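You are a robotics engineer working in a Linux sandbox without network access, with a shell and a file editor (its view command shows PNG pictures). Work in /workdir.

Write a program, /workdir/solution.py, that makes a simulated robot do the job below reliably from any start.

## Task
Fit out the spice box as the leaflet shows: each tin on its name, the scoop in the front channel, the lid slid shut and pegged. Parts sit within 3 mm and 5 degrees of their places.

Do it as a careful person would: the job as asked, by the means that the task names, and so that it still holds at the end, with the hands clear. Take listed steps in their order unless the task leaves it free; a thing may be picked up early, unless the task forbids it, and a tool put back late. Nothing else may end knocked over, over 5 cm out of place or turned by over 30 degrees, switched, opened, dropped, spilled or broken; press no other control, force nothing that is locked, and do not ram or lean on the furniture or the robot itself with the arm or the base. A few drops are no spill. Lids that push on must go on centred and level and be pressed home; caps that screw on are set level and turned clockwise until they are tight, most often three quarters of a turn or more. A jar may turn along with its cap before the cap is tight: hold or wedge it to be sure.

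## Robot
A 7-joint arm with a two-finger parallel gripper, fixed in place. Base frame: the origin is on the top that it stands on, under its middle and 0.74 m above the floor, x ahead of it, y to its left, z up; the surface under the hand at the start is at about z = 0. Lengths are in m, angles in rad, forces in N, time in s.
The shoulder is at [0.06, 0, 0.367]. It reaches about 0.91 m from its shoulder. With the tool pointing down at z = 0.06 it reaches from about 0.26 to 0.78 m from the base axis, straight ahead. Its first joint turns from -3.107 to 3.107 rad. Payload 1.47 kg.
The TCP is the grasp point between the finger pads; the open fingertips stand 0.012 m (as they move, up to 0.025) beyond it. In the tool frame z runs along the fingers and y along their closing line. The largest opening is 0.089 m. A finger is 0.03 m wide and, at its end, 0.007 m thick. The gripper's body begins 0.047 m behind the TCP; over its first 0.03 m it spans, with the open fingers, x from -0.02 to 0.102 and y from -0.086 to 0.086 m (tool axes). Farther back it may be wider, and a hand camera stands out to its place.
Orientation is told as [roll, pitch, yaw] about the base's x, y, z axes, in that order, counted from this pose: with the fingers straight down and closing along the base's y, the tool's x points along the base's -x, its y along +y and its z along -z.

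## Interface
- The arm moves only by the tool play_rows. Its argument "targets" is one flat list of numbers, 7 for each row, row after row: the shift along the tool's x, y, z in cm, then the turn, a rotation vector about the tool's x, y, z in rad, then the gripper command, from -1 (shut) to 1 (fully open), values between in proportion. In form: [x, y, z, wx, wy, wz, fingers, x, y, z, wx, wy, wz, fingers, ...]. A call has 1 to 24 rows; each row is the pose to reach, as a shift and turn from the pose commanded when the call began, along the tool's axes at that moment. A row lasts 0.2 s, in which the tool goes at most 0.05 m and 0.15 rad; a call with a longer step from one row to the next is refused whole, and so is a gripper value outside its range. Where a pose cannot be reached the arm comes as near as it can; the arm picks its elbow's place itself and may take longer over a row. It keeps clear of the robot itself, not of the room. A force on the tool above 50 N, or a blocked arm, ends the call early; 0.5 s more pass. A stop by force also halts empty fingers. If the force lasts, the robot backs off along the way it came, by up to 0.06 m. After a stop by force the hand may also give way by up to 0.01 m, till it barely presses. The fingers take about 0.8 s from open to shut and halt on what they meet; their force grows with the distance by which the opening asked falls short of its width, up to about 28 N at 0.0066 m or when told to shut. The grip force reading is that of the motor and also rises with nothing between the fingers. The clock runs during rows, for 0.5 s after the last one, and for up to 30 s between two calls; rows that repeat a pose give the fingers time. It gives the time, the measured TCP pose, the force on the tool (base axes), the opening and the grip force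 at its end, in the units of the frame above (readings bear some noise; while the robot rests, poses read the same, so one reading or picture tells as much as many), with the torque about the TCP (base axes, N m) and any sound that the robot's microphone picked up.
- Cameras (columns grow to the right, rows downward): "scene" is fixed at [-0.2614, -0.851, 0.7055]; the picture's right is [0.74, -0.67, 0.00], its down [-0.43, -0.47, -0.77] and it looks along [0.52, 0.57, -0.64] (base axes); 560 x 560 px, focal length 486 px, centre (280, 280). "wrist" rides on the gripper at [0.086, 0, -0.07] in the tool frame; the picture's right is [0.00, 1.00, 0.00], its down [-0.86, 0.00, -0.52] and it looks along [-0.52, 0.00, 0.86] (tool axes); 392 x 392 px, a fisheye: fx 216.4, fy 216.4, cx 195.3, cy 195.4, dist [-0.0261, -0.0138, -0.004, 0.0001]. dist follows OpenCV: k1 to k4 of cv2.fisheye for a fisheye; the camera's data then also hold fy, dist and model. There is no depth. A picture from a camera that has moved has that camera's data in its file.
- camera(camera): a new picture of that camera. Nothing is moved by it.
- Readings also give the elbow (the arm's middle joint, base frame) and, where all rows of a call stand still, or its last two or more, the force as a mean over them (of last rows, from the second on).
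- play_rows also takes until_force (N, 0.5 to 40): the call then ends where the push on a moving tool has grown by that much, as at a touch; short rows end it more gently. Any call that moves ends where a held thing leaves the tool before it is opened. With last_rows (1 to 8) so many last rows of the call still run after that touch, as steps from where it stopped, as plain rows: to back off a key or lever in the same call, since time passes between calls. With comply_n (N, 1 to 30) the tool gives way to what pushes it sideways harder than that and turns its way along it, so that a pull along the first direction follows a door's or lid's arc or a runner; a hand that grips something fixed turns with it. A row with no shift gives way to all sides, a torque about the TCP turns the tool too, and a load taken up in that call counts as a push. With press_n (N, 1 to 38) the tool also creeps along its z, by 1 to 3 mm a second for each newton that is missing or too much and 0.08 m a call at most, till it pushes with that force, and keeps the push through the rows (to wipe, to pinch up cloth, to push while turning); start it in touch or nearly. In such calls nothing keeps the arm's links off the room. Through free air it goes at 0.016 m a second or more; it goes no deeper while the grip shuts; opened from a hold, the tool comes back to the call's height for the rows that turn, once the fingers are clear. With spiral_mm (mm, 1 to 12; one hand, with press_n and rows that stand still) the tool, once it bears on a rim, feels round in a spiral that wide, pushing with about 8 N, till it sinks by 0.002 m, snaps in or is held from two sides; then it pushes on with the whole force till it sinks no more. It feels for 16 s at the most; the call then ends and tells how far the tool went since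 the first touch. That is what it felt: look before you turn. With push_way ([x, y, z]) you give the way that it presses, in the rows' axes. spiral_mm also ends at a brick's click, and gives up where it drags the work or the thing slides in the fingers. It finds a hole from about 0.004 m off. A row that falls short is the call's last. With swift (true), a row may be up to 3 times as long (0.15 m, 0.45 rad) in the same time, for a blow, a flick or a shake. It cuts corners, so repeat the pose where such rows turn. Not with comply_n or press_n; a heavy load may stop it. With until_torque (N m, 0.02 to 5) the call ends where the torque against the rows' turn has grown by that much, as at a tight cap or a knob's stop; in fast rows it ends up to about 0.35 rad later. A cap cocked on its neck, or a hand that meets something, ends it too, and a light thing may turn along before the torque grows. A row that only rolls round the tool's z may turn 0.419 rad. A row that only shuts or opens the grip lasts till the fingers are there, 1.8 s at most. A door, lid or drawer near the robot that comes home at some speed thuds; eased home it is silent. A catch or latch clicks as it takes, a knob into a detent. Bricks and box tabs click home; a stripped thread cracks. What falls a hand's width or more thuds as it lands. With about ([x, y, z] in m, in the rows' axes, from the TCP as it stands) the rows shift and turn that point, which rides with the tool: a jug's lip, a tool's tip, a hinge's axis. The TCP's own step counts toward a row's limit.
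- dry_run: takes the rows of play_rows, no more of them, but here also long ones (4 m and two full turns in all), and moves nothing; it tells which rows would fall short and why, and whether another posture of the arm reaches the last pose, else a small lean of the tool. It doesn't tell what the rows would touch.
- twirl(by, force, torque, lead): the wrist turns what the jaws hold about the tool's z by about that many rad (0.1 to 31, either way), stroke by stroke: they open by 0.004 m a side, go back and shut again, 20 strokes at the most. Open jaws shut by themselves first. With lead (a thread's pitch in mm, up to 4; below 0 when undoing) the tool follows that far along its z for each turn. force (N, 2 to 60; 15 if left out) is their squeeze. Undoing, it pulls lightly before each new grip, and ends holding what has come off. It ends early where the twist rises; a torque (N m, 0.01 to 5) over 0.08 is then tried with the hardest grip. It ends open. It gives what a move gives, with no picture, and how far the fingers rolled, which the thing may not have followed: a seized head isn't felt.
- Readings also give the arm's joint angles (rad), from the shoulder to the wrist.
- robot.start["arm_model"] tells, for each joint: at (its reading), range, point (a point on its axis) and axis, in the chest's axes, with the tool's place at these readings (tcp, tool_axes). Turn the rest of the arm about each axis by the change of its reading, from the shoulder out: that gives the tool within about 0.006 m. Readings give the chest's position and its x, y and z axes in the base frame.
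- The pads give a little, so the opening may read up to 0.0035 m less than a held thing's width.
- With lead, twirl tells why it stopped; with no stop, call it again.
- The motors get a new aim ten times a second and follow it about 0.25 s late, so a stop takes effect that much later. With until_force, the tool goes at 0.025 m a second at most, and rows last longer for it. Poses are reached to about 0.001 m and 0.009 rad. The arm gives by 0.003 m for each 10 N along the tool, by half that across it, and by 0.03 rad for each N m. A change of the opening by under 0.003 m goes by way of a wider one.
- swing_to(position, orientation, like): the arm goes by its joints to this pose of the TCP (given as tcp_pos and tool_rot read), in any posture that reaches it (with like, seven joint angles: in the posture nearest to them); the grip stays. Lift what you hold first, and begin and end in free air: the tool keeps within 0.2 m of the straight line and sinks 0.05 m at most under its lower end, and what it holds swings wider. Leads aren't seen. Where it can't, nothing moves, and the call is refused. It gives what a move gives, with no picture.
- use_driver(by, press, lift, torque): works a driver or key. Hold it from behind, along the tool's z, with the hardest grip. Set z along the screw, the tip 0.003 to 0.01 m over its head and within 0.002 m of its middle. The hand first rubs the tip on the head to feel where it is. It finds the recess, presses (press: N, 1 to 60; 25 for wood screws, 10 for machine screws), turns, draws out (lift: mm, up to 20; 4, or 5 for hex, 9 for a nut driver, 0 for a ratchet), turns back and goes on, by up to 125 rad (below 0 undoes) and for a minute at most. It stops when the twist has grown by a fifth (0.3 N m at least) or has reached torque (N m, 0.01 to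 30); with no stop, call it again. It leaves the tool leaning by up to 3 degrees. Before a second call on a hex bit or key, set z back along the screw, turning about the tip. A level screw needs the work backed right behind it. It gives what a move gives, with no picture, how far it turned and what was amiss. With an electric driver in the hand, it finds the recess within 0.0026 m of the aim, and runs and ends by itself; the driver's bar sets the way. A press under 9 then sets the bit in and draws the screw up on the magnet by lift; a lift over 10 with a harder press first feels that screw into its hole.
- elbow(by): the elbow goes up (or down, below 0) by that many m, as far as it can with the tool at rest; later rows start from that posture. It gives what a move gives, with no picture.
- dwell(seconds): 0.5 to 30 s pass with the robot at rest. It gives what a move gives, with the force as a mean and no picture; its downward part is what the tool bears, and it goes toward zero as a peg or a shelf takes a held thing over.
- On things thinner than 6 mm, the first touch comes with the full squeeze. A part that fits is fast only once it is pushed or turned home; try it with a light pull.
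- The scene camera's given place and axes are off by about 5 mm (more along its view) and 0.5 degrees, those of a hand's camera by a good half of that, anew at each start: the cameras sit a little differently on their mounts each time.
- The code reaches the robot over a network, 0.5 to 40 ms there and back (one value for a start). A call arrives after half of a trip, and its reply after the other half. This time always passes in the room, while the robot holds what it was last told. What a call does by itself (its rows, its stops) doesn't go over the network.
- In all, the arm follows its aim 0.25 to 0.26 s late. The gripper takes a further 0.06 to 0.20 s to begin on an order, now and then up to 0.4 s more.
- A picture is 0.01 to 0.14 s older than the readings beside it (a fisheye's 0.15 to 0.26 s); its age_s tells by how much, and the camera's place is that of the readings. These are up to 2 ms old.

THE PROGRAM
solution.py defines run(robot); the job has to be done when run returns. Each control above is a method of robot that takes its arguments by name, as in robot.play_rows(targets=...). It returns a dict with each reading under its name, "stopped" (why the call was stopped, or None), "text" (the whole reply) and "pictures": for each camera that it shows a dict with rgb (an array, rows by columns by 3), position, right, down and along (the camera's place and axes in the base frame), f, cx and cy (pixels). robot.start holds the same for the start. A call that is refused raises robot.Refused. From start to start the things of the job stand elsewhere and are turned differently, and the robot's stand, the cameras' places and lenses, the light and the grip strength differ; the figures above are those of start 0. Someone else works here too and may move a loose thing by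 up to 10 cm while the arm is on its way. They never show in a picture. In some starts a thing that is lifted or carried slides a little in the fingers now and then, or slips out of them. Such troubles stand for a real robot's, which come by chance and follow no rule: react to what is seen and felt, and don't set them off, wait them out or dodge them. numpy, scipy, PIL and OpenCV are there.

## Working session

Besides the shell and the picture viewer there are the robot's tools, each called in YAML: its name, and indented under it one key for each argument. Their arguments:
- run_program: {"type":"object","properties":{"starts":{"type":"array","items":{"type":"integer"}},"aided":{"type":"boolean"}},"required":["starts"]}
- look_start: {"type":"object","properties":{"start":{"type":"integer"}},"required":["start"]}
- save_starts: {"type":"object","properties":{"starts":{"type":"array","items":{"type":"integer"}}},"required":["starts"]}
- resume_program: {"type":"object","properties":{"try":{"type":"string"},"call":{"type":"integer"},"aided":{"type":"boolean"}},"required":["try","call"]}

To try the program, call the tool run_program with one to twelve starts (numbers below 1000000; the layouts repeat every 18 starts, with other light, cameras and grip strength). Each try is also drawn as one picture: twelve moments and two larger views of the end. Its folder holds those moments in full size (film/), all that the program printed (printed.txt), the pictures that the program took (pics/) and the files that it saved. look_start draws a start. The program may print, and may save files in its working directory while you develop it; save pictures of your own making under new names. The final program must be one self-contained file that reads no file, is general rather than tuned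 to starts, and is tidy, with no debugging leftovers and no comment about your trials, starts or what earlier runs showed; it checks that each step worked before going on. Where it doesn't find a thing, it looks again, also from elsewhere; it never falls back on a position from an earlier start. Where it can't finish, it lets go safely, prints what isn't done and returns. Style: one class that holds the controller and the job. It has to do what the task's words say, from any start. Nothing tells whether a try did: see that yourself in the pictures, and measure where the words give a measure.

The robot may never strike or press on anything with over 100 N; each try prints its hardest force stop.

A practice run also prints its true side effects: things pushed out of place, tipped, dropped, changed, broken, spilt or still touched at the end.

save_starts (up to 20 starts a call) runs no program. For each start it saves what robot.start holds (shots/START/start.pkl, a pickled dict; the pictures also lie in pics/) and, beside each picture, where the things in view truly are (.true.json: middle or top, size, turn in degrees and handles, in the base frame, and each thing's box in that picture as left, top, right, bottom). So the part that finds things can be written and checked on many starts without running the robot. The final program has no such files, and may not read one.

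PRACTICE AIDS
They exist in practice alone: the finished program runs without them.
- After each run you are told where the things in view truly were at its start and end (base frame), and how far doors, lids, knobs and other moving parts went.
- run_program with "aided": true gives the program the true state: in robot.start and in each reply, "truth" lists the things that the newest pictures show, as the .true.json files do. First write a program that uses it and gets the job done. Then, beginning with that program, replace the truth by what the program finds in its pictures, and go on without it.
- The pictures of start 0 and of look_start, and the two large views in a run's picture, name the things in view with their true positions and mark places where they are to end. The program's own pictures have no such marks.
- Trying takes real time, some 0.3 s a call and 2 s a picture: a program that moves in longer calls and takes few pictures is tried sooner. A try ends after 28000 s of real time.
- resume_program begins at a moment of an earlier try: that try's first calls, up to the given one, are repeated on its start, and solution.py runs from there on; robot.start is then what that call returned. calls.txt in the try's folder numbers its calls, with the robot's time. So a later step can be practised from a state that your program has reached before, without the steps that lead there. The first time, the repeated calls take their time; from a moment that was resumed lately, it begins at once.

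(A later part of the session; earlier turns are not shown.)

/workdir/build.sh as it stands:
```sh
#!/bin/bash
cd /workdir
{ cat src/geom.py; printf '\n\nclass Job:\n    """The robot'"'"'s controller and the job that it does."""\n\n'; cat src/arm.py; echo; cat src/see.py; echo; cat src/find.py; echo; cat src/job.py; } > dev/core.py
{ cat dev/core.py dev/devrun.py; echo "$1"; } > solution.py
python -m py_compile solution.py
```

```bash
cd /workdir; cat src/find.py
```

```text
    # ----------------------------------------------------------------- looking

    def look(self):
        self.state = self.robot.dwell(seconds=0.6)
        return self.develop(self.robot.camera(camera='wrist')['pictures']['wrist'], self.hand, self.state['width'])

    def look_at(self, point, yaw, height, slant=10, aside=0.0):
        """A picture of a point, taken with the fingers down, the hand at a height and near a yaw."""
        def stand(turn):
            T = frame((*point[:2], height), yaw + turn * DEG) @ frame((0.086 - (height + 0.07 - point[2]) * np.tan(slant * DEG), aside, 0))
            T[:2, 3] = AXIS + (T[:2, 3] - AXIS) * np.clip(radius(T[:3, 3]), 0.24, 0.68) / radius(T[:3, 3])
            while self.collides(T, self.opening, self.leaflet, 0.02):
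                T[2, 3] += 0.02
            return T

        self.opening = self.opening if self.held else OPEN
        turn = min(range(-180, 180, 20), key=lambda turn: self.strain(stand(turn)) + abs(turn) / 90 + 20 * stand(turn)[2, 3])
        self.travel(stand(turn), max(0.135, min(self.hand[2, 3], stand(turn)[2, 3])))
        return self.look()

    def survey(self, out=0.33):
        """Pictures of the whole table from high up."""
        self.opening = OPEN
        self.go(frame((0, 0, max(0, 0.36 - self.hand[2, 3]))) @ self.hand)
        views = []
        for way in np.array([60, 20, -20, -60]) * DEG * np.copysign(1, self.hand[1, 3]):
            self.state = self.robot.swing_to(position=[float(AXIS[0] + out * np.cos(way)), float(out * np.sin(way)), 0.36],
                                             orientation=[0.0, 0.45, float(wrap(way + np.pi))], like=[float(way), -0.9, 0, 2.8, 0, 0.8, 0])
            views.append(self.look())
        return views

    def ground(self, views, paints, z):
        """For a grid of places at a height: the most and the mean that the views show of some paints."""
        grid = np.stack(np.meshgrid(np.arange(-0.15, 0.9, 0.004), np.arange(-0.9, 0.9, 0.004), [z], indexing='ij'), -1)[:, :, 0]
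        seen = np.array([self.in_sight(v, grid, self.leaflet) for v in views])
        shown = np.array([self.sample(sum(v.paint[p] for p in paints), self.project(v, grid)) for v in views]) * seen
        return grid, shown.max(0), shown.sum(0) / np.maximum(seen.sum(0), 1)

    def free_table(self, views, without=None):
        """A function that tells how far points are from anything that stands on the table."""
        grid, shown, _ = self.ground(views, ('table', 'black'), 0.003)
        free = cv2.medianBlur((shown > 0.5).astype(np.uint8), 3)
        under = (np.abs(apply(inv(self.box), grid)[..., :2]) < (0.101, 0.086)).all(2)
        free[under] = without == 'box'
        room = cv2.distanceTransform(cv2.morphologyEx(free, cv2.MORPH_CLOSE, np.ones((3, 3))), cv2.DIST_L2, 5) * 0.004

        def gap(points):
            i, j = np.moveaxis(np.round((points[..., :2] - grid[0, 0, :2]) / 0.004).astype(int), -1, 0)
            return room[np.clip(i, 0, room.shape[0] - 1), np.clip(j, 0, room.shape[1] - 1)]
        return gap

    def surroundings(self):
        return self.leaflet + [(SOLID_BOX, self.box)]

    def contents(self):
        """What may hide an edge in or near the box."""
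        things = [(model, self.box @ T) for model, T in self.fitted]
        return things + ([(SHAPES[self.held], self.hand @ self.carried)] if self.held else [])

    def find_box(self, views, calibrate=False):
        model = SHAPES['box' if self.fitted else 'empty box']
        for _, guess in self.scan(model, np.eye(4), views, (0.36, 0), 0.6, 0.004, self.leaflet, most=2):
            if not self.leaflet:
                self.leaflet = [(SHAPES['leaflet'], T) for mark, T in
                                self.scan(SHAPES['leaflet'], np.eye(4), views, guess[:2, 3], 0.55, 0.008, most=1) if mark > 0.12]
            middle = guess[:3, 3] + (0, 0, 0.04)
            stands = ((60, 0.2, 12), (130, 0.16, 25), (180, 0.24, 8), (230, 0.16, 12), (300, 0.2, 25)) if calibrate else ((180, 0.24, 8),)
            close = [self.look_at(middle, bearing(middle) + turn * DEG, z, slant) for turn, z, slant in stands]
            T = self.scan(model, np.eye(4), close[-1:], middle, 0.12, 0.003, most=1)[0][1]
            close = [v for v in close if self.support(model, T, [v])[1] > 0.3]
            if len(close) < (4 if calibrate else 1):
                continue
            self.box, mount = T, self.mount
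            T = self.fit(model, T, close, (5, 5, 0, 0, 0, 3), self.contents(), reaches=(6, 4, 3, 2, 1.5, 1.5), calibrate=calibrate)
            if self.support(model, T, close, self.contents())[0] > 0.7:
                self.box = T
                return close
            self.mount = mount
        raise Trouble('the box was not found')

    def track_box(self, view):
        """Bring the box's pose up to date from a picture; False if it does not show the box near where it was."""
        model, before = SHAPES['box'], self.box
        for reach in (0, 0.03, 0.13):
            if reach:
                found = self.scan(model, np.eye(4), [view], before[:2, 3], reach, 0.0025, self.contents()[len(self.fitted):], most=1)
                self.box = found[0][1]
            self.box = self.fit(model, self.box, [view], (3, 3, 0, 0, 0, 2), self.contents(), reaches=(4, 3, 2, 1.5))
            if self.support(model, self.box, [view], self.contents())[0] > 0.6:
                return True
        self.box = before
        return False

    def see_box(self, view):
        """Track the box, from higher up if need be; False if the hand had to move for it."""
        if self.track_box(view):
            return True
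        for height in (0.22, 0.3):
            if self.track_box(self.look_at(self.box[:3, 3], angles(self.hand)[0], height, 5)):
                return False
        if self.held:
            raise Trouble('the box is no longer in sight')
        self.find_box(self.survey())
        return False

    def take_stock(self, views):
        """Find the boards in a survey and take nearer pictures of each."""
        grid, _, shown = self.ground(views, ('board',), 0.01)
        shown[(np.abs(apply(inv(self.box), grid)[..., :2]) < (0.11, 0.095)).all(2)] = 0
        mask = cv2.morphologyEx((shown > 0.45).astype(np.uint8), cv2.MORPH_OPEN, np.ones((2, 2)))
        outlines = cv2.findContours(cv2.morphologyEx(mask, cv2.MORPH_CLOSE, np.ones((7, 7))), cv2.RETR_EXTERNAL, cv2.CHAIN_APPROX_SIMPLE)[0]
        middles = [cv2.minAreaRect(c)[0] for c in sorted(outlines, key=cv2.contourArea)[::-1][:2] if cv2.contourArea(c) > 500]
        self.boards = [grid[int(row), int(col)] for col, row in middles]
        self.boards.sort(key=lambda p: np.linalg.norm(p - self.hand[:3, 3]))
        self.overview, self.emptied = list(views), []
        for middle in self.boards:
            self.overview += [self.look_at(middle, bearing(middle) + turn * DEG, 0.26, 12) for turn in (125, 235)]

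    @staticmethod
    def rests(name):
        """The ways that a part may rest, on the table or on a board."""
        ways = [np.eye(4)] + ([mm(-18, 0, 7, pitch=90)] if name == 'peg' else [])
        heights = {'scoop': (16, 10, 0)}.get(name, (10, 0))
        return [mm(z=z) @ way for way in ways for z in heights]

    def refine(self, name, T, views, others):
        """The best fit near a rough pose, and its mark."""
        model = SHAPES[name]
        upright = tilt_of(T) < 0.6
        pivot = frame(apply(T, model.mid.mean(0)), angles(T)[0] if upright else 0)
        spin = 3 * bool(model.period or not upright)
        play = (3, 3, 3, 12, 3, spin) if name == 'scoop' else (3, 3, 0, 0, 0, spin)
        starts = [mm(x, yaw=yaw) for x in (0, -3, 3) for yaw in (0, -2, 2)] if 'divider' in name else [np.eye(4)]
        if name == 'lid':
            T = self.hole_last(self.fit(model, T, views, play, others), views)
        fits = [self.fit(model, pivot @ start @ inv(pivot) @ T, views, play, others, pivot, (4, 3, 2, 1.5)) for start in starts]
        return max(((np.prod(self.support(model, T, views, others)), T) for T in fits), key=lambda f: f[0])

    def spot(self, name, views, centre, reach, rests=None):
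        """The pose of a part that close pictures show within reach of a centre, or None."""
        others = self.leaflet + [(SHAPES['box'], self.box)] + self.contents()
        found = [self.refine(name, T, views, others) for rest in rests or self.rests(name)
                 for _, T in self.scan(SHAPES[name], rest, views, centre, reach, 0.002 if reach > 0.05 else 0.0013, others, most=2)
                 if not any(model is SHAPES[name] and np.linalg.norm((pose - T)[:2, 3]) < 0.015 for model, pose in others)]
        mark, T = max(found, key=lambda f: f[0], default=(0, None))
        self.note('spot', name, round(mark, 2), T)
        return T if mark > 0.36 else None

    def inspect(self, name, views, point):
        """The mark and the pose of a part that may lie or lean in any way near a point; the first picture is from above."""
        model, kind, eye = SHAPES[name], KINDS[name], self.eye(views[0])
        others = self.leaflet + [(SHAPES['box'], self.box)] + self.contents()
        guesses = [guess for way in RESTS[kind] + LEANS[kind] for z in (7, 40)
                   for guess in self.scan(model, laid(name, *way, z), views[:1], point, 0.045, 0.001 * (1.3 if name == 'peg' else 2.4), others, most=1)]

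        def fitted(T, play, reaches):
            middle = frame(apply(T, model.middle))
            T = self.fit(model, T, views, play, others, middle, reaches)
            sound = apply(T, model.hull)[:, 2].min() > -0.003 and not self.taken(name, T)
            return np.prod(self.support(model, T, views, others)) * sound, T

        fits = []
        for _, T in sorted(guesses, key=lambda g: -g[0])[:12]:
            ray = eye - apply(T, model.middle)
            fits += [fitted(frame(ray / ray[2] * rise * MM) @ T, (5, 5, 5, 10, 10, 5), (7, 5, 3, 2)) for rise in (-14, -7, 0, 7, 14)]
        for size in (12, 6, 3):
            best = max(fits, key=lambda f: f[0])[1]
            middle = frame(apply(best, model.middle), angles(best)[0])
            starts = [middle @ twist(sign * size * np.repeat([0.5 * MM, DEG], 3) * np.eye(6)[k]) @ inv(middle) @ best for k in range(6) for sign in (-1, 1)]
            starts += [best @ mm(z=44, roll=180)] * (kind == 'divider')
            fits += [fitted(T, (3, 3, 3, 6, 6, 3), (4, 3, 2, 1.5)) for T in starts]
        return max(fits, key=lambda f: f[0])

    def taken(self, name, T):
        """Whether a pose is that of a like part which is fitted already."""
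        return any(model is SHAPES[name] and np.linalg.norm(apply(pose, model.middle) - apply(T, model.middle)) < 0.012 for model, pose in self.contents())

    def find(self, name):
        """Where a loose part is: from the overview and a close picture, looking afresh if it is not there."""
        model = SHAPES[name]
        if self.last_seen is not None:
            point, self.last_seen = self.last_seen, None
            wide = self.look_at(point, angles(self.hand)[0], 0.18)
            self.see_box(wide)
            T = self.spot(name, [wide], point, 0.13)
            if T is not None:
                view = self.look_at(apply(T, model.mid.mean(0)), angles(self.hand)[0], 0.19 if name == 'lid' else 0.15)
                T = self.spot(name, [view], T[:2, 3], 0.025)
            if T is not None:
                return T, view
        for again in range(3):
            if again:
                self.take_stock(self.survey(0.27 + 0.06 * again))
            guesses = [guess for middle in self.boards + [self.box[:3, 3]] * again
                       for guess in self.scan(model, self.rests(name)[0], self.overview, middle, 0.3, 0.003, self.surroundings())
                       if not any(np.linalg.norm(guess[1][:2, 3] - p) < 0.02 for p in self.emptied)]
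            for mark, guess in sorted(guesses, key=lambda g: -g[0])[:3]:
                self.note('guess', name, round(mark, 2), guess)
                point = apply(guess, model.mid.mean(0))
                yaw = angles(guess)[0] if model.period else angles(self.box)[0]
                yaw = min(yaw, yaw + np.pi, key=lambda a: self.strain(frame(point, a)))
                view = self.look_at(point, yaw, 0.19 if name == 'lid' else 0.15, 10, 0.04 * ('divider' in name))
                T = self.spot(name, [view], point, 0.025)
                T = self.spot(name, [view], point, 0.13) if T is None else T
                if T is not None:
                    return T, view
        raise Trouble(f'the {name} was not found')
```

```bash
cd /workdir; sed -n 1,240p src/job.py
```

```text
    # ---------------------------------------------------------------- handling

    @staticmethod
    def grasps(name, pose):
        """(cost, the hand's pose in the part's frame) for the ways to take a part that can go on to its place."""
        if name == 'long divider':
            return [(0, mm(0, 0, 50, yaw)) for yaw in (0, 180)]
        if name == 'short divider':
            return [(0, mm(yaw=yaw) @ mm(22, 0, 50)) for yaw in (0, 180)]
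        if name == 'scoop':
            return [(0.3 * (yaw == 0), mm(-25, 0, 28.5, yaw)) for yaw in (0, 180)]
        if name == 'lid':
            return [(abs(yaw) / 60 + abs(lean) / 12, mm(z=20, yaw=yaw, pitch=lean) @ mm(z=16 + abs(lean) / 8))
                    for yaw in range(-150, 181, 30) for lean in (0, -15, 15)]
        if name == 'peg' and tilt_of(pose) > 0.6:
            level = inv(pose) @ frame(apply(pose, np.array([0, 0, 29 * MM])), np.arctan2(pose[1, 2], pose[0, 2]))
            return [(0, level @ mm(-10.6, 0, 5.1, pitch=45) @ mm(z=25))]
        if name == 'peg':
            return [(0, mm(z=48, yaw=yaw)) for yaw in range(0, 360, 20)]
        return [(abs(lean) / 10, mm(z=40, yaw=yaw, pitch=lean) @ mm(z=19.5 + abs(lean) / 4)) for yaw in (0, 90, 180, 270) for lean in (0, -12)]

    @staticmethod
    def rough_grasps(name, pose):
        """Ways to take a part that only serve to put it down somewhere better."""
        if name == 'scoop':
            return [(abs(roll) / 20 + abs(x + 25) / 30, mm(x, 0, 7, yaw, roll=roll) @ mm(z=21.5 + abs(roll) / 12))
                    for x in (-25, -10, -40) for yaw in (0, 180) for roll in (0, -15, 15, -25, 25, -35, 35, -45, 45)]
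        if name == 'peg' and tilt_of(pose) > 0.6:
            level = inv(pose) @ frame(apply(pose, np.array([0, 0, 27 * MM])), np.arctan2(pose[1, 2], pose[0, 2]))
            return [(abs(x) / 10 + abs(turn) / 20, level @ mm(yaw=turn) @ mm(x, 0, 20, yaw))
                    for x in (0, 6, 12, 16, -6, -12) for turn in (0, -20, 20) for yaw in (0, 180)]
        return []

    @staticmethod
    def seats(name, place, grasp):
        """(cost, pose in the box's frame) in which a part may be let go."""
        if name == 'scoop':
            return [(0, place @ mm(55, 1.5, 0) @ mm(pitch=14) @ mm(-55))]
        if name == 'peg':
            lean = np.arctan2(grasp[1, 2], grasp[0, 2]) if tilt_of(grasp) > 0.3 else None
            if lean is not None:
                return [(abs(yaw) / 20, place @ frame(yaw=yaw * DEG - lean)) for yaw in (0, -20, 20, -40, 40)]
            return [(abs(yaw) / 200, place @ frame(yaw=yaw * DEG - angles(grasp)[0])) for yaw in range(-180, 180, 45)]
        if name in TINS:
            return [(3 * (yaw != 0), place @ mm(yaw=yaw)) for yaw in (0, 90, 180, 270)]
        return [(0, place @ mm(yaw=yaw)) for yaw in (0, 180)[:1 + ('divider' in name)]]

    def options(self, name, pose, place, near):
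        """(cost, grasp, seat), the best first, for each way to take a part and fit it that looks clear."""
        out = []
        for cost, grasp in self.grasps(name, pose):
            if self.collides(pose @ grasp, JAWS[name][0], near, 0.001) or self.collides(pose @ grasp, JAWS[name][0], self.leaflet, 0.005):
                continue
            for extra, seat in self.seats(name, place, grasp):
                ends = [pose @ grasp, self.box @ seat @ grasp] + [self.box @ frame((RUN_UP, 0, 0)) @ seat @ grasp] * (name == 'lid')
                out.append((cost + extra + sum(map(self.strain, ends)) + 0.05 * turn_of(inv(self.hand) @ ends[0]), grasp, seat))
        return sorted((option for option in out if option[0] < 10), key=lambda option: option[0])

    def neighbours(self, name, pose, view):
        """What stands so near a part that the fingers have to mind it."""
        near = [(SOLID_BOX, self.box)] if np.abs(apply(inv(self.box), pose[:3, 3])[:2] / (0.1, 0.085)).max() > 1 else []
        if name == 'peg':
            block = SHAPES['block']
            T = self.scan(block, mm(z=10), [view], pose[:2, 3], 0.06, 0.0013, [(SHAPES['peg'], pose)], most=1)[0][1]
            T = self.fit(block, T, [view], (2, 2, 0, 0, 0, 4))
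            self.note('block', np.round(self.support(block, T, [view]), 2), T)
            if np.prod(self.support(block, T, [view])) > 0.3:
                near.append((block, T))
        return near

    def can_take(self, name, take):
        opening, self.opening = self.opening, JAWS[name][0]
        able = self.reachable([take @ mm(z=60)], 0.135) and self.reachable([take @ mm(z=60), take, take @ mm(z=40)])
        self.opening = opening
        return able

    def lettering(self, pose, view):
        """A tin's pose turned so that its name reads from -y, as the labels in the box do."""
        ticks = np.arange(-24, 24.1, 0.5)
        top = self.sample(view.rgb, self.project(view, apply(pose, MM * lattice(ticks, ticks, [30]).reshape(97, 97, 3))), cv2.INTER_CUBIC).mean(2)
        fine = np.abs(top - cv2.GaussianBlur(top, (0, 0), 2.5))
        band = lattice(np.arange(-12, 12.1), np.arange(-16.5, -11.4), [0])
        yaw = max(range(0, 360, 2), key=lambda a: np.sqrt(self.sample(fine, 2 * apply(mm(yaw=a), band)[:, 1::-1] + 48)).mean())
        return pose @ mm(yaw=yaw)

    def take(self, name, pose, grasp, view):
        """Look again from right above a part, grip it and lift it clear."""
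        wide, width, _ = JAWS[name]
        self.opening = wide
        self.travel(pose @ grasp @ mm(z=60))
        rest = frame((*-pose[:2, 3], 0)) @ pose
        now = self.spot(name, [view, self.look()], pose[:2, 3], 0.008, [rest] + [r for r in self.rests(name) if abs(tilt_of(r) - tilt_of(rest)) < 0.6])
        if now is None:
            raise Trouble(f'the {name} is no longer where it was seen')
        if not SHAPES[name].period and tilt_of(now) < 0.6:
            now[:3, :3] = pose[:3, :3]
        pose = min(now, now @ mm(yaw=180), key=lambda T: turn_of(inv(pose) @ T))
        goal = pose @ grasp
        self.settle(goal @ mm(z=22))
        if self.touch(goal, 4) and np.linalg.norm((self.hand - goal)[:3, 3]) > 0.004:
            raise Trouble(f'the fingers met something on their way to the {name}')
        if np.abs((self.hand - goal)[:2, 3]).max() > 0.6 * MM:
            self.settle(goal)
        self.fingers(0)
        self.note('grip', name, self.state['width'], inv(goal) @ self.hand)
        if not width - 0.002 < self.state['width'] < width + 0.005:
            raise Trouble(f'the fingers did not close on the {name}')
        # The pads centre and square the part, so only the hand's miss along their faces counts.
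        miss = inv(goal) @ self.hand
        self.held, self.last_seen = name, None
        self.gripped = self.carried = inv(grasp @ frame(miss[:3, 3] * (1, 0, 1), pitch=angles(miss)[1]))
        self.emptied.append(pose[:2, 3])
        self.move(self.hand @ mm(z=15), step=0.006)
        self.move(self.hand @ mm(z=25), step=0.015)
        out = frame((*0.01 * (self.hand[:2, 3] - AXIS) / radius(self.hand[:3, 3]), 0))
        clear = self.hand
        while plate_gap(apply(clear @ self.carried, SHAPES[name].mid)) < 0.012 or (name == 'lid' and radius(clear[:3, 3]) < 0.21):
            clear = out @ clear
        self.move(clear, step=0.015)

    def carry_height(self):
        """The hand's height at which the held part clears the box, and the lid also the robot's plate."""
        sag = self.hand[2, 3] - apply(self.hand @ self.carried, np.vstack([SHAPES[self.held].mid, np.zeros(3)]))[:, 2].min()
        return max(0.125, sag + (0.115 if self.held == 'lid' else 0.085))

    def check_hold(self, view):
        """Measure how a tin, the lid or the peg sits in the fingers now; it may have slid down or swung between the pads."""
        model, pivot = SHAPES[self.held], frame((view.hand @ mm(z=-18))[:3, 3], angles(view.hand)[0])
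        play = {'peg': (0.3, 0.3, 2, 0.5, 0.7, 0), 'lid': (0.7, 0.7, 2, 2, 3, 2)}.get(self.held, (0.4, 0.4, 2, 0.7, 2, 0))

        def fitted(start):
            T = self.fit(model, pivot @ start @ inv(pivot) @ view.hand @ self.gripped, [view], play, pivot=pivot)
            return self.support(model, T, [view])[0], inv(view.hand) @ T

        mark, self.carried = fitted(np.eye(4))
        slid = max((fitted(mm(z=z, pitch=pitch)) for z in (0, -3, -6, -9) for pitch in (0, -4, 4, -9, 9)), key=lambda f: f[0])
        self.note('hold', self.held, round(mark, 2), mm(z=18) @ self.carried @ inv(self.gripped) @ mm(z=-18),
                  round(slid[0], 2), mm(z=18) @ slid[1] @ inv(self.gripped) @ mm(z=-18))
        if slid[0] > mark + 0.15:
            self.gripped = self.carried = slid[1]

    def hand_for(self, pose):
        """The hand's pose that puts the held part at a pose in the box's frame."""
        return self.box @ pose @ inv(self.carried)

    def held_pose(self):
        """The held part's pose in the box's frame."""
        return inv(self.box) @ self.hand @ self.carried

    def line_up(self, pose):
        """Bring the held part to a pose in the box's frame, measuring both the box and the hold there."""
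        for _ in range(4):
            self.travel(self.hand_for(pose), min(self.carry_height(), max(self.hand[2, 3], self.hand_for(pose)[2, 3])))
            view = self.look()
            if self.held in (*TINS, 'lid', 'peg'):
                self.check_hold(view)
            if self.see_box(view) and np.linalg.norm((self.hand_for(pose) - self.hand)[:3, 3]) < 0.008:
                return
        raise Trouble('the box keeps moving')

    def depth_left(self, seat):
        return self.held_pose()[2, 3] - seat[2, 3]

    def let_go(self, lift=0.05):
        name, self.held, self.last_seen = self.held, None, (self.hand @ self.carried)[:3, 3]
        self.fingers(JAWS[name][2])
        self.move(self.hand @ mm(z=20), step=0.008)
        self.move(frame((0, 0, lift)) @ self.hand)

    def set_aside(self, name, place):
        """Put the held part down on free table, turned so that it is easy to take again."""
        gap = self.free_table(self.overview)
        spots = lattice(np.arange(0, 0.7, 0.02), np.arange(-0.6, 0.6, 0.02), [0])
        size = np.linalg.norm(SHAPES[name].mid[:, :2], axis=1).max()
        spots = spots[(radius(spots) > 0.27) & (radius(spots) < 0.55) & (plate_gap(spots[:, None]) > size + 0.04)]
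        merit = np.minimum(gap(spots), size + 0.045) - 0.03 * np.linalg.norm(spots - self.hand[:3, 3], axis=1)
        now = self.hand @ self.carried
        low = min(self.rests(name), key=lambda r: abs(tilt_of(r) - tilt_of(now)) + r[2, 3])[2, 3]
        poses = [frame((*spots[merit.argmax(), :2], low), yaw * DEG) @ frame(-now[:3, 3]) @ now for yaw in range(0, 360, 20)]
        near = [(SOLID_BOX, self.box)]
        pose = min(poses, key=lambda T: self.strain(T @ inv(self.carried)) + min([o[0] for o in self.options(name, T, place, near)] + [10])
                   + 10 * self.collides(T @ inv(self.carried), JAWS[name][0], near + self.leaflet, 0.005))
        goal = pose @ inv(self.carried)
        self.travel(frame((0, 0, 0.03)) @ goal, self.carry_height())
        self.touch(frame((0, 0, -0.012)) @ goal, 5 if 'divider' in name else 2, 0.002)
        pose = self.hand @ self.carried
        self.held, self.last_seen = None, pose[:3, 3]
        self.fingers(JAWS[name][0])
        self.move(self.hand @ mm(z=50), step=0.015)
        return pose

    def fetch(self, name, place):
        """Find a part and take it in a way that suits its place; returns the seat to bring it to."""
        pose, view = self.find(name)
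        for _ in range(3):
            pose = self.lettering(pose, view) if name in TINS else pose
            near = self.neighbours(name, pose, view)
            for cost, grasp, seat in self.options(name, pose, place, near)[:8]:
                if self.can_take(name, pose @ grasp):
                    self.note('take', name, round(cost, 1), pose @ grasp)
                    self.take(name, pose, grasp, view)
                    return seat
            rough = sorted(self.rough_grasps(name, pose), key=lambda g: g[0] + self.strain(pose @ g[1]))
            rough = [g for _, g in rough if self.strain(pose @ g) < 10 and not self.collides(pose @ g, JAWS[name][0], near + self.leaflet, 0.001)]
            grasp = next((g for g in rough if self.can_take(name, pose @ g)), None)
            if grasp is None:
                break
            self.note('rough', name, pose @ grasp)
            self.take(name, pose, grasp, view)
            point = apply(self.set_aside(name, place), SHAPES[name].mid.mean(0))
            view = self.look_at(point, angles(self.hand)[0], 0.15)
            pose = self.spot(name, [view], point, 0.06)
            if pose is None:
                break
        raise Trouble(f'found no way to take the {name}')

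    # ------------------------------------------------------------- the fitting

    def feel_down(self, seat, depth, step):
        """Lower the held part to within a depth of its seat; where it catches, try a few steps to each side."""
        ring_out = [(0, 1), (0, -1), (1, 0), (-1, 0), (1, 1), (-1, -1), (-1, 1), (1, -1), (0, 2), (0, -2), (2, 0), (-2, 0)]
        aim, lowest = seat, 1.0
        while True:
            self.touch(self.hand_for(frame((0, 0, depth - 0.004 if depth > 0.02 else -0.005)) @ aim), 1.2, 0.002)
            left = self.depth_left(seat)
            self.note('down', self.held, inv(seat) @ self.held_pose())
            if left < depth:
                return aim
            if left < lowest - 0.002:
                lowest, centre, nudges = left, aim, list(ring_out)
            if not nudges:
                raise Trouble(f'the {self.held} does not go in')
            aim = mm(*step * seat[:2, :2] @ nudges.pop(0)) @ centre
            self.move(frame((0, 0, 0.0025)) @ self.hand)
            self.settle(self.hand_for(frame((0, 0, left + 0.0025)) @ aim))

    def gauge(self, name, seat):
        """Feel how a divider sits in the fingers, against the low wall and the high wall that it goes between."""
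        way, reach, low, gap = {'long divider': ((-1, 0, 0), 82.3, 58, 0.75), 'short divider': ((0, 1, 0), 54, 54, 0.55)}[name]
        way = np.array(way, float)
```

```bash
cd /workdir; sed -n 240,460p src/job.py; cat dev/devrun.py dev/exp2.py dev/lg.py dev/i1.py dev/off.py; ls runs
```

```text
        way = np.array(way, float)

        def at(shift, z):
            return self.hand_for(mm(*way * shift + (0, 0, z - 10)) @ seat)

        def correct(change):
            self.carried = inv(self.hand) @ self.box @ change @ self.held_pose()

        def drop(shift, z):
            """How much lower than thought the divider hangs where it comes down on a wall's top."""
            self.move(at(shift, 10 + self.depth_left(seat) / MM), step=0.01)
            if not self.touch(at(shift, z - 15), 1.0, 0.002):
                raise Trouble(f"the {name} did not meet the box's wall")
            return 10 + self.depth_left(seat) / MM - z

        for _ in range(3):
            back = drop(-10, low)
            if abs(back) < 1.2:
                break
            self.move(frame((0, 0, 0.03)) @ self.hand, step=0.01)
            front = drop(7, 69)
            middle = frame(self.held_pose()[:3, 3])
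            correct(mm(z=-(front + back) / 2) @ middle @ twist(np.r_[0, 0, 0, np.cross((0, 0, 1), way) * (front - back) / (2 * reach - 8)]) @ inv(middle))
            self.note('gauge', round(back, 1), round(front, 1))
            self.move(at(7, 82), step=0.01)
        self.move(at(-10, low + 3))
        if not self.touch(at(8, low + 3), 0.7, 0.001):
            raise Trouble(f"the {name} did not meet the box's wall")
        shift = gap - (self.held_pose() - seat)[:3, 3] @ way / MM
        self.note('wall', round(back, 1), round(shift, 1))
        correct(mm(*way * shift))
        self.settle(at(0, low + 3))

    def slot_in(self, name, seat):
        """Put a divider down between its ribs."""
        for aside in (0, 0.8, -0.8):
            self.line_up(mm(z=85) @ seat)
            self.gauge(name, seat @ mm(y=aside))
            aim = self.feel_down(seat @ mm(y=aside), 0.0455 if name == 'long divider' else 0.042, 0.7)
            for force in (3, 6, 10):
                self.touch(self.hand_for(mm(z=-3) @ aim), force)
                self.note('home', inv(seat) @ self.held_pose())
                if self.depth_left(seat) < 0.002:
                    return self.let_go()
            self.move(frame((0, 0, 0.085 - self.depth_left(seat))) @ self.hand, step=0.008)
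        raise Trouble(f'the {name} does not go down')

    def lower_in(self, name, seat):
        """Lower a tin or the scoop into the box until it stands."""
        self.line_up(mm(z=75 if name in TINS else 45) @ seat)
        self.settle(self.hand_for(mm(z=50 if name in TINS else 19) @ seat), 0.6 * MM)
        self.feel_down(seat, 0.008, 1.5 if name in TINS else 0.8)
        self.let_go()

    def slide_lid(self, seat):
        """Lay the lid's leading edge on the low wall and slide it home."""
        def at(out, up=0.5):
            return frame((out, 0, up * MM)) @ seat

        self.line_up(at(RUN_UP, 57))
        for up in (0.5, -1.0, 1.5, -2.5):
            self.line_up(at(RUN_UP, 14))
            self.settle(self.hand_for(at(RUN_UP, up)))
            self.touch(self.hand_for(at(RUN_UP - 0.03, up)), 4, 0.002)
            out = self.held_pose()[0, 3] - seat[0, 3]
            self.note('porch', round(out / MM, 1), self.state['stopped'])
            if out < RUN_UP - 0.026:
                break
            self.move(self.hand_for(at(RUN_UP, up)), step=0.005)
        else:
            raise Trouble('the lid does not enter its groove')
        for goal in (0.07, 0.015, -0.0015, -0.002, -0.002, -0.003):
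            view = self.look()
            self.check_hold(view)
            self.track_box(view)
            out = self.held_pose()[0, 3] - seat[0, 3]
            self.note('slide', inv(seat) @ self.held_pose(), self.box)
            if out < 0.0006:
                break
            self.touch(self.hand_for(at(goal, 0.6)), 14, 0.004)
        self.let_go()

    def push_peg(self, seat):
        """Put the peg through the lid into the box's hole."""
        self.line_up(mm(z=45) @ seat)
        self.settle(self.hand_for(mm(z=21) @ seat), 0.25 * MM)
        self.touch(self.hand_for(mm(z=-2) @ seat), 3, 0.0015)
        self.note('peg', inv(seat) @ self.held_pose(), self.state['stopped'])
        if self.depth_left(seat) > 0.009:
            down = FLIP * (self.hand[:3, :3].T @ (0, 0, -1))
            self.play([self.hand] * 8, press_n=8, spiral_mm=3, push_way=[float(v) for v in down])
            self.note('spiral', inv(seat) @ self.held_pose(), self.state['text'][-300:])
        if self.depth_left(seat) > 0.009:
            self.move(frame((0, 0, 0.03)) @ self.hand, step=0.01)
            raise Trouble('the peg does not go in')
        self.let_go()

    def seated(self, name, place):
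        """Look at a part's place; how the part lies against it, or None if it is not there."""
        model = SHAPES[name]
        point = apply(self.box @ place, model.mid.mean(0))
        view = self.look_at(point, angles(self.hand)[0], 0.19 if name in ('lid', 'long divider') else 0.15, 8)
        self.fitted.append((model, place))
        try:
            if not self.see_box(view):
                view = self.look_at(apply(self.box @ place, model.mid.mean(0)), angles(self.hand)[0], 0.17, 8)
                self.track_box(view)
        finally:
            self.fitted.pop()
        others = [(SHAPES['box'], self.box)] + self.contents()
        T = self.fit(model, self.box @ place, [view], (2, 2, 1, 0, 0, 2 * bool(model.period)), others, reaches=(4, 3, 2, 1.5))
        marks = self.support(model, T, [view], others)
        self.note('seated', name, np.round(marks, 2), inv(self.box @ place) @ T)
        return inv(self.box @ place) @ T if marks[0] > 0.4 else None

    def make_room(self):
        """If the robot's plate or column is in the way of the lid's run-up, slide the box round until it is not."""
        rim = MM * np.array([p for p in lattice(np.linspace(-96, 96, 13), np.linspace(-81, 81, 11), [0]) if abs(p[0]) > 95 or abs(p[1]) > 80])

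        def room(T):
            start = T @ frame((RUN_UP + 0.002, 0, 0))
            return min(plate_gap(apply(start, rim * (0.98, 0.93, 1))), radius(start[:3, 3]) - 0.18)

        for _ in range(3):
            if room(self.box) > 0.006:
                return
            middle, yaw = self.box[:3, 3], angles(self.box)[0]
            gap = self.free_table([self.look_at(middle, bearing(middle) + turn * DEG, 0.3, 5) for turn in (90, 180, 270)] + self.overview, 'box')
            shifts = lattice(np.arange(-0.12, 0.121, 0.01), np.arange(-0.12, 0.121, 0.01), np.arange(-120, 121, 6) * DEG)
            for dx, dy, turn in sorted(shifts, key=lambda s: np.hypot(s[0], s[1]) + 0.1 * abs(s[2])):
                way = [frame(middle + np.array([dx, dy, 0]) * min(1, 2 * s), yaw + turn * s * s) for s in np.linspace(1, 0.125, 8)][::-1]
                if room(way[-1]) > 0.022 and all(gap(apply(T, rim)).min() > 0.006 and plate_gap(apply(T, rim)) > 0.004 for T in way):
                    break
            else:
                raise Trouble('there is no room to slide the lid in')
            grips = [mm(-3.5, y, 78, turn) for y in (-76, 76) for turn in (0, 180)]
            grip = min(grips, key=lambda g: max(self.strain(T @ g) for T in [self.box] + way) + 20 * max(0, 0.09 - plate_gap((self.box @ g)[None, :3, 3])))
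            self.note('room', way[-1], grip)
            self.opening = 0.02
            self.travel(self.box @ grip @ mm(z=60))
            before = self.box
            if not self.see_box(self.look()) or np.linalg.norm((self.box - before)[:3, 3]) > 0.005:
                continue
            self.settle(self.box @ grip @ mm(z=22))
            if not self.touch(self.box @ grip, 5):
                self.fingers(0)
                for T in way:
                    self.move(T @ grip, step=0.008)
                self.box = way[-1]
                self.fingers(0.02)
            self.move(self.hand @ mm(z=50), step=0.015)
            self.see_box(self.look_at(self.box[:3, 3], angles(self.hand)[0], 0.2))
            self.note('moved', self.box)

    def fit_part(self, name, place):
        if name == 'lid':
            self.make_room()
        seat = self.fetch(name, place)
        if name == 'lid':
            self.slide_lid(seat)
        elif name == 'peg':
            self.push_peg(seat)
        elif 'divider' in name:
            self.slot_in(name, seat)
        else:
            self.lower_in(name, seat)
        if self.seated(name, place) is None:
            raise Trouble(f'the {name} is not in its place')
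        self.fitted.append((SHAPES[name], place))
        self.last_seen = None

    def recover(self, place):
        """Draw the hand back and empty it."""
        if self.held == 'lid' and self.held_pose()[2, 3] < 0.066 and np.abs(self.held_pose()[:2, 3] / (0.19, 0.02)).max() < 1:
            self.touch(self.box @ frame((RUN_UP + 0.002 - self.held_pose()[0, 3], 0, 0)) @ inv(self.box) @ self.hand, 14, 0.004)
        if not self.held and self.hand[2, 3] < 0.11:
            self.fingers(self.state['width'] + 0.006 if self.opening == 0 else self.opening)
        self.go(frame((0, 0, max(0.0, 0.135 - self.hand[2, 3]))) @ self.hand, step=0.012)
        if self.held:
            self.set_aside(self.held, place)

    def prepare(self):
        views = self.survey()
        self.find_box(views, calibrate=True)
        self.take_stock(views)
        self.make_room()

    def persist(self, action, place=None, tries=5):
        """Do one step, starting it afresh after a mishap; True once it has worked."""
        for _ in range(tries):
            try:
                action()
                return True
            except (Trouble, self.robot.Refused) as trouble:
                print(f'Mishap: {trouble}.')
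                self.note('TROUBLE', trouble)
            for _ in range(2):
                try:
                    self.recover(place)
                    break
                except (Trouble, self.robot.Refused) as trouble:
                    print(f'Mishap: {trouble}.')
                    self.note('TROUBLE', trouble)
        return False

    def run(self):
        if self.fitted or self.persist(self.prepare):
            for name, place in STEPS[len(self.fitted):]:
                self.checkpoint()
                if not self.persist(lambda: self.fit_part(name, place), place):
                    break
        self.go(frame((0, 0, 0.08)) @ self.hand)
        left = [name for name, _ in STEPS[len(self.fitted):]]
        print('Not done: ' + ', '.join(left) + '.' if left else 'The spice box is fitted out, shut and pegged.')

import pickle, traceback, os
class Proxy:
    def __init__(s,r): s._r=r; s.n=0; s.start=r.start; s.Refused=r.Refused
    def __getattr__(s,k):
        f=getattr(s._r,k)
        def g(**a):
            s.n+=1; return f(**a)
        return g
class Dev(Job):
    def __init__(s,robot):
        super().__init__(Proxy(robot)); s.log=[]; s.lines=[]; s.points={}; s.lost=0
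    def fmt(s,a):
        if isinstance(a,np.ndarray) and a.shape==(4,4): return '<%.1f %.1f %.1f|%.1f %.1f %.1f>'%(*a[:3,3]*1e3,*angles(a)/DEG)
        return str(a)[:300].replace('\n',' ')
    def note(s,*a):
        s.lines.append('%4.0f c%d v%d '%(s.state['t'],s.robot.n,len(s.log)-1)+' '.join(s.fmt(x) for x in a))
        if a[0]=='TROUBLE':
            s.checkpoint(); s.lost+=1
            if s.lost>=GIVE_UP: raise KeyboardInterrupt
    def checkpoint(s):
        s.points[s.robot.n]=dict({k:getattr(s,k) for k in 'opening mount box boards emptied held gripped carried last_seen'.split()},
            leaf=[T for _,T in s.leaflet],nfit=len(s.fitted),over=[v.src for v in s.overview])
        s.points[s.robot.n]['emptied']=list(s.emptied)
        s.note('POINT',len(s.fitted))
        if len(s.fitted)>=STOP_AT: raise KeyboardInterrupt
    def restore(s,run,call):
        P=pickle.load(open(f'/workdir/runs/{run}/points.pkl','rb'))[call]
        for k,v in P.items():
            if hasattr(s,k): setattr(s,k,v)
        s.leaflet=[(SHAPES['leaflet'],T) for T in P['leaf']]; s.fitted=[(SHAPES[n],T) for n,T in STEPS[:P['nfit']]]
        s.overview=[s.dev(l) for l in P['over']]; s.robot.n=call
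    def dev(s,l):
        v=s.develop(l['pic'],l['hand'],l['width']); v.src=l; return v
    def play(s,poses,**o):
        try: return super().play(poses,**o)
        finally:
            st=s.state['stopped']
            if st and 'changed by as much' not in st: s.note('STOP',st,s.hand)
            for k,v in s.state.items():
                if 'sound' in k or 'heard' in k: s.note('SOUND',v)
    def look(s):
        s.state=s.robot.dwell(seconds=0.6); r=s.robot.camera(camera='wrist'); pic=r['pictures']['wrist']
        s.log.append(dict(pic=pic,hand=s.hand,width=s.state['width'],q=s.state['joint angles'],truth=r.get('truth'),held=s.held,carried=s.carried,gripped=s.gripped,box=s.box,mount=s.mount,nfit=len(s.fitted),t=s.state['t']))
        if s.held and r.get('truth'):
            ts=[t for t in r['truth'] if s.held in t['name'] and (s.held!='lid' or 'peg' not in t['name'])]
            if ts:
                t=min(ts,key=lambda t:np.linalg.norm(np.array(t['centre'])-s.hand[:3,3])); E=s.hand@s.gripped
                c=apply(E,np.array([0,0,t['size'][2]/2]))
                s.note('truth',np.round(s.hand[:3,:3].T@(np.array(t['centre'])-c)*1e3,1),'tilt',t['tilt'],'exp %.0f'%(tilt_of(E)/DEG),'w %.1f'%(s.state['width']*1e3))
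        return s.dev(s.log[-1])
GIVE_UP=5; STOP_AT=99; RESUME=None
def run(robot):
    J=Dev(robot)
    try:
        if RESUME:
            J.restore(*RESUME)
            if J.held or J.last_seen is not None or J.hand[2,3]<0.11: J.recover(STEPS[len(J.fitted)][1])
        J.run()
    except KeyboardInterrupt: pass
    except Exception as e:
        J.lines.append(traceback.format_exc()); print('EXC',repr(e)[:200])
    print('fitted',len(J.fitted))
    open('notes.txt','w').write('\n'.join(J.lines)+'\n'); pickle.dump(J.log,open('log.pkl','wb')); pickle.dump(J.points,open('points.pkl','wb'))
class Dropper(Dev):
    left=None
    def play(s,poses,**o):
        if s.held and s.left is not None and not o:
            if s.left<len(poses)-1:
                k=s.left; s.left=None; rows=s.rows(poses[:k+2])
                for j in (k,k+1): rows[7*j+6]=2*(s.state['width']+0.012)/OPEN-1
                s.state=s.robot.play_rows(targets=rows); s.opening=s.state['width']; s.held=None
                raise Trouble('dropped')
            s.left=max(0,s.left-len(poses))
        return super().play(poses,**o)
    def look(s):
        if s.held and s.left is not None:
            s.left=0; s.play([s.hand]*2)
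        return super().look()
def run(robot):
    J=Dropper(robot); rng=np.random.default_rng(int(abs(robot.start['truth'][0]['centre'][0])*1e4+SEED)); 
    try:
        J.prepare()
        for name,place in STEPS:
            drop=rng.random()<(PDIV if 'divider' in name else 0.85)
            J.left=int(rng.integers(5,34)) if drop else None
            J.last_seen=None
            try: J.fit_part(name,place)
            except Trouble as e:
                J.note('FAIL',name,e); J.left=None; J.recover(place)
                p=J.hand[:3,3]*(1,1,0)
                J.look_at(p,angles(J.hand)[0],0.25,5); J.log[-1]['tag']=('wide',name,p)
                ts=[t for t in J.log[-1]['truth'] if name in t['name'] and (name!='lid' or 'peg' not in t['name'])]
                if not ts: J.note('NOT SEEN',name); continue
                t=min(ts,key=lambda t:np.linalg.norm(np.array(t['centre'])[:2]-p[:2]))
                J.note('LANDED',name,t['centre'],'tilt',t['tilt'],t['foot_top_z'],'from',np.round(p,3))
                p=np.r_[np.array(t['centre'][:2])+rng.normal(0,0.008,2),0.02]
                try:
                    for turn,slant,h in ((180,3,0.17),(110,27,0.14),(250,27,0.14)):
                        J.look_at(p,bearing(p)+turn*DEG,h,slant); J.log[-1]['tag']=('close',name,p)
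                except Trouble as e: J.note('FAIL',e)
    except Exception as e:
        J.lines.append(traceback.format_exc()); print('EXC',repr(e)[:200])
    open('notes.txt','w').write('\n'.join(J.lines)+'\n'); pickle.dump(J.log,open('log.pkl','wb'))
SEED=1; PDIV=0.6
import sys; sys.path.insert(0,'/workdir/dev')
import pickle
from vis import grid, gam
exec(open('/workdir/dev/core.py').read())
class R0: start={}
def loadrun(d):
    L=pickle.load(open(f'/workdir/runs/{d}/log.pkl','rb')); J=Job(R0())
    return J,L
def view(J,L,i):
    l=L[i]; J.mount=L[min(i+1,len(L)-1)]['mount']; return J.develop(l['pic'],l['hand'],l['width'])
def tpose(t): return frame([*t['centre'][:2],t['foot_top_z'][0]],np.radians(t['yaw']))
def fmt(a): return '<%.1f %.1f %.1f|%.1f %.1f %.1f>'%(*a[:3,3]*1e3,*angles(a)/DEG)
def draw(J,v,items,k=3,crop=None,g=0.8,at=None):
    im=gam(cv2.resize(v.rgb[:,:,::-1],None,fx=k,fy=k,interpolation=cv2.INTER_CUBIC).clip(0,255),g).copy()
    for m,T in items:
        mid,half=J.edges(m,apply(inv(T),J.eye(v))); ok=J.in_sight(v,apply(T,mid))
        for p,o in zip((J.project(v,apply(T,mid))+.5)*k-.5,ok): cv2.circle(im,(int(p[0]*8),int(p[1]*8)),8,(0,255,0) if o else (0,0,255),-1,cv2.LINE_AA,3)
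    if crop:
        c=((J.project(v,apply(items[0][1],items[0][0].mid)).mean(0) if at is None else np.array(at))*k).astype(int); im=cv2.copyMakeBorder(im,*[2000]*4,0); im=im[c[1]+2000-crop:c[1]+2000+crop,c[0]+2000-crop:c[0]+2000+crop]
    return im
exec(open('/workdir/dev/lg.py').read())
import time
def cases(run):
    J,L=loadrun(run)
    for i,l in enumerate(L):
        if l.get('tag',[0])[0]=='wide' and i+3<len(L) and L[i+3].get('tag',[0])[0]=='close':
            name=l['tag'][1]; p=L[i+1]['tag'][2]
            t=min([t for t in l['truth'] if name in t['name'] and (name!='lid' or 'peg' not in t['name'])],key=lambda t:np.linalg.norm(np.array(t['centre'])[:2]-p[:2]))
            V=[view(J,L,k) for k in range(i,i+4)]
            J.box=l['box']; J.fitted=[]; J.track_box(V[0])
            yield J,name,V,p,t,i
if __name__=='__main__':
  ims=[]
  for run,sel in (('016_start3',(15,)),('016_start8',(15,21,27,39,117,123))):
    for J,name,V,p,t,i in cases(run):
        if i not in sel: continue
        t0=time.time(); mark,T=J.inspect(name,V[1:],p); m=SHAPES[name]
        print(run,i,name,'%.2f'%mark,np.round(J.support(m,T,V[1:],[(SHAPES['box'],J.box)]),2),np.round((apply(T,m.middle)-t['centre'])*1e3,1),'tilt %.0f'%(tilt_of(T)/DEG),t['tilt'],'%.0fs'%(time.time()-t0))
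        ims.append(draw(J,V[1],[(m,T)],k=2,crop=190,g=0.6,at=J.project(V[1],np.array(t['centre']))))
  cv2.imwrite('v/a.png',grid(ims,4))
import sys,time; sys.path.insert(0,'/workdir/dev')
from ds import load, grid, gam, pickle
exec(open('/workdir/src/geom.py').read()+'\nclass See:\n'+open('/workdir/src/see.py').read())
def setup(s):
    L,T=load(s); J=See(); J.mount=np.eye(4)
    V=[J.develop(l['pic'],l['hand'],l['width']) for l in L]
    for v,l in zip(V,L): v.tag=l['tag']
    return J,V,T
def tpose(t): return frame([*t['centre'][:2],t['foot_top_z'][0]],np.radians(t['yaw']))
def err(T,t,per=360):
    D=T[:3,3]-tpose(t)[:3,3]; a=(np.degrees(angles(T)[0])-t['yaw']+per/2)%per-per/2 if per else 0
    return '(%.1f %.1f %.1f|%.1f)'%(*D*1e3,a)
def draw(J,v,items,k=3,crop=None,g=0.8):
    im=gam(cv2.resize(v.rgb[:,:,::-1],None,fx=k,fy=k,interpolation=cv2.INTER_CUBIC).clip(0,255),g).copy()
    for m,T in items:
        mid,half=J.edges(m,apply(inv(T),J.eye(v))); ok=J.in_sight(v,apply(T,mid))
        for p,o in zip((J.project(v,apply(T,mid))+.5)*k-.5,ok): cv2.circle(im,(int(p[0]*8),int(p[1]*8)),8,(0,255,0) if o else (0,0,255),-1,cv2.LINE_AA,3)
    if crop:
        c=((J.project(v,apply(items[0][1],items[0][0].mid)).mean(0))*k).astype(int); im=cv2.copyMakeBorder(im,*[2000]*4,0); im=im[c[1]+2000-crop:c[1]+2000+crop,c[0]+2000-crop:c[0]+2000+crop]
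    return im
002_start5
003_start0
004_start0
005_start0
006_start9
007_start9
008_start9
009_start9
010_start18
010_start20
011_start19
011_start21
011_start22
011_start23
011_start24
011_start25
011_start26
011_start27
012_start28
012_start29
012_start30
012_start31
012_start32
012_start33
012_start34
012_start35
013_start11
013_start9
014_start9
015_start16
015_start2
015_start7
015_start9
016_start1
016_start3
016_start4
016_start8
```

```bash
cd /workdir; sed -i 's/if slid\[0\] > mark + 0.15:/if slid[0] > mark + 0.12:/' src/job.py; ./build.sh "GIVE_UP=3"
```

```text
(no output)
```

run_program:
  starts: [0,1]
  aided: true

```text
start 0: the program ran to its end; ended at 4 s after 8 calls; force stops 0; side effects: none; picture: runs/017_start0/film.png
truly, at the start (base frame, m): spice box middle [0.28, -0.307, 0.035], turned -90.0 degrees; long divider middle [0.301, -0.572, 0.032], turned -90.0 degrees; short divider middle [0.361, -0.502, 0.032], turned -90.0 degrees; short divider middle [0.36, -0.642, 0.032], turned -90.0 degrees; turmeric tin middle [0.25, -0.016, 0.033], turned -70.0 degrees; chilli tin middle [0.341, -0.092, 0.033], turned -88.0 degrees; cumin tin middle [0.244, 0.066, 0.033], turned -79.0 degrees; kokum tin middle [0.335, -0.01, 0.033], turned -97.0 degrees; salt tin middle [0.248, -0.112, 0.033], turned -107.0 degrees; coriander tin middle [0.329, 0.072, 0.033], turned -106.0 degrees; spice scoop middle [0.165, -0.022, 0.022], turned -86.0 degrees; sliding lid middle [0.164, -0.547, 0.024], turned -90.0 degrees; lid peg middle [0.155, -0.681, 0.029], turned -90.0 degrees; spice box leaflet middle [0.566, -0.187, 0.133], turned -94.0 degrees; tin board middle [0.26, -0.015, 0.008], turned -86.0 degrees
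truly, at the end (base frame, m): spice box middle [0.28, -0.307, 0.035], turned -90.0 degrees; long divider middle [0.301, -0.572, 0.032], turned -90.0 degrees; short divider middle [0.361, -0.502, 0.032], turned -90.0 degrees; short divider middle [0.36, -0.642, 0.032], turned -90.0 degrees; turmeric tin middle [0.25, -0.016, 0.033], turned -70.0 degrees; chilli tin middle [0.341, -0.092, 0.033], turned -88.0 degrees; cumin tin middle [0.244, 0.066, 0.033], turned -79.0 degrees; kokum tin middle [0.335, -0.01, 0.033], turned -97.0 degrees; salt tin middle [0.248, -0.112, 0.033], turned -107.0 degrees; coriander tin middle [0.329, 0.072, 0.033], turned -106.0 degrees; spice scoop middle [0.165, -0.022, 0.022], turned -86.0 degrees; sliding lid middle [0.164, -0.547, 0.024], turned -90.0 degrees; lid peg middle [0.155, -0.681, 0.029], turned -90.0 degrees; spice box leaflet middle [0.566, -0.187, 0.133], turned -94.0 degrees; tin board middle [0.26, -0.015, 0.008], turned -86.0 degrees
Mishap: it found no way there; nothing moved.
Mishap: it found no way there; nothing moved.
Mishap: it found no way there; nothing moved.
fitted 0

start 1: the program ran to its end; ended at 4 s after 8 calls; force stops 0; side effects: none; picture: runs/017_start1/film.png
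truly, at the start (base frame, m): spice box middle [0.296, 0.128, 0.035], turned -90.0 degrees; long divider middle [0.353, -0.13, 0.032], turned -93.0 degrees; short divider middle [0.417, -0.063, 0.032], turned -93.0 degrees; short divider middle [0.409, -0.203, 0.032], turned -93.0 degrees; turmeric tin middle [0.297, 0.386, 0.033], turned -72.0 degrees; chilli tin middle [0.385, 0.308, 0.033], turned -90.0 degrees; cumin tin middle [0.293, 0.468, 0.033], turned -81.0 degrees; kokum tin middle [0.381, 0.377, 0.033], turned -120.0 degrees; salt tin middle [0.3, 0.304, 0.033], turned -63.0 degrees; coriander tin middle [0.378, 0.471, 0.033], turned -108.0 degrees; spice scoop middle [0.212, 0.383, 0.022], turned -88.0 degrees; sliding lid middle [0.217, -0.099, 0.024], turned -93.0 degrees; lid peg middle [0.269, -0.336, 0.018], turned -102.0 degrees; divider board middle [0.288, -0.127, 0.016], turned -93.0 degrees; spice box leaflet middle [0.582, 0.225, 0.133], turned -92.0 degrees
truly, at the end (base frame, m): spice box middle [0.296, 0.128, 0.035], turned -90.0 degrees; long divider middle [0.353, -0.13, 0.032], turned -93.0 degrees; short divider middle [0.417, -0.063, 0.032], turned -93.0 degrees; short divider middle [0.409, -0.203, 0.032], turned -93.0 degrees; turmeric tin middle [0.297, 0.386, 0.033], turned -72.0 degrees; chilli tin middle [0.385, 0.308, 0.033], turned -90.0 degrees; cumin tin middle [0.293, 0.468, 0.033], turned -81.0 degrees; kokum tin middle [0.381, 0.377, 0.033], turned -120.0 degrees; salt tin middle [0.3, 0.304, 0.033], turned -63.0 degrees; coriander tin middle [0.378, 0.471, 0.033], turned -108.0 degrees; spice scoop middle [0.212, 0.383, 0.022], turned -88.0 degrees; sliding lid middle [0.217, -0.099, 0.024], turned -93.0 degrees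; lid peg middle [0.269, -0.336, 0.018], turned -102.0 degrees; divider board middle [0.288, -0.127, 0.016], turned -93.0 degrees
Mishap: it found no way there; nothing moved.
Mishap: it found no way there; nothing moved.
Mishap: it found no way there; nothing moved.
fitted 0
```

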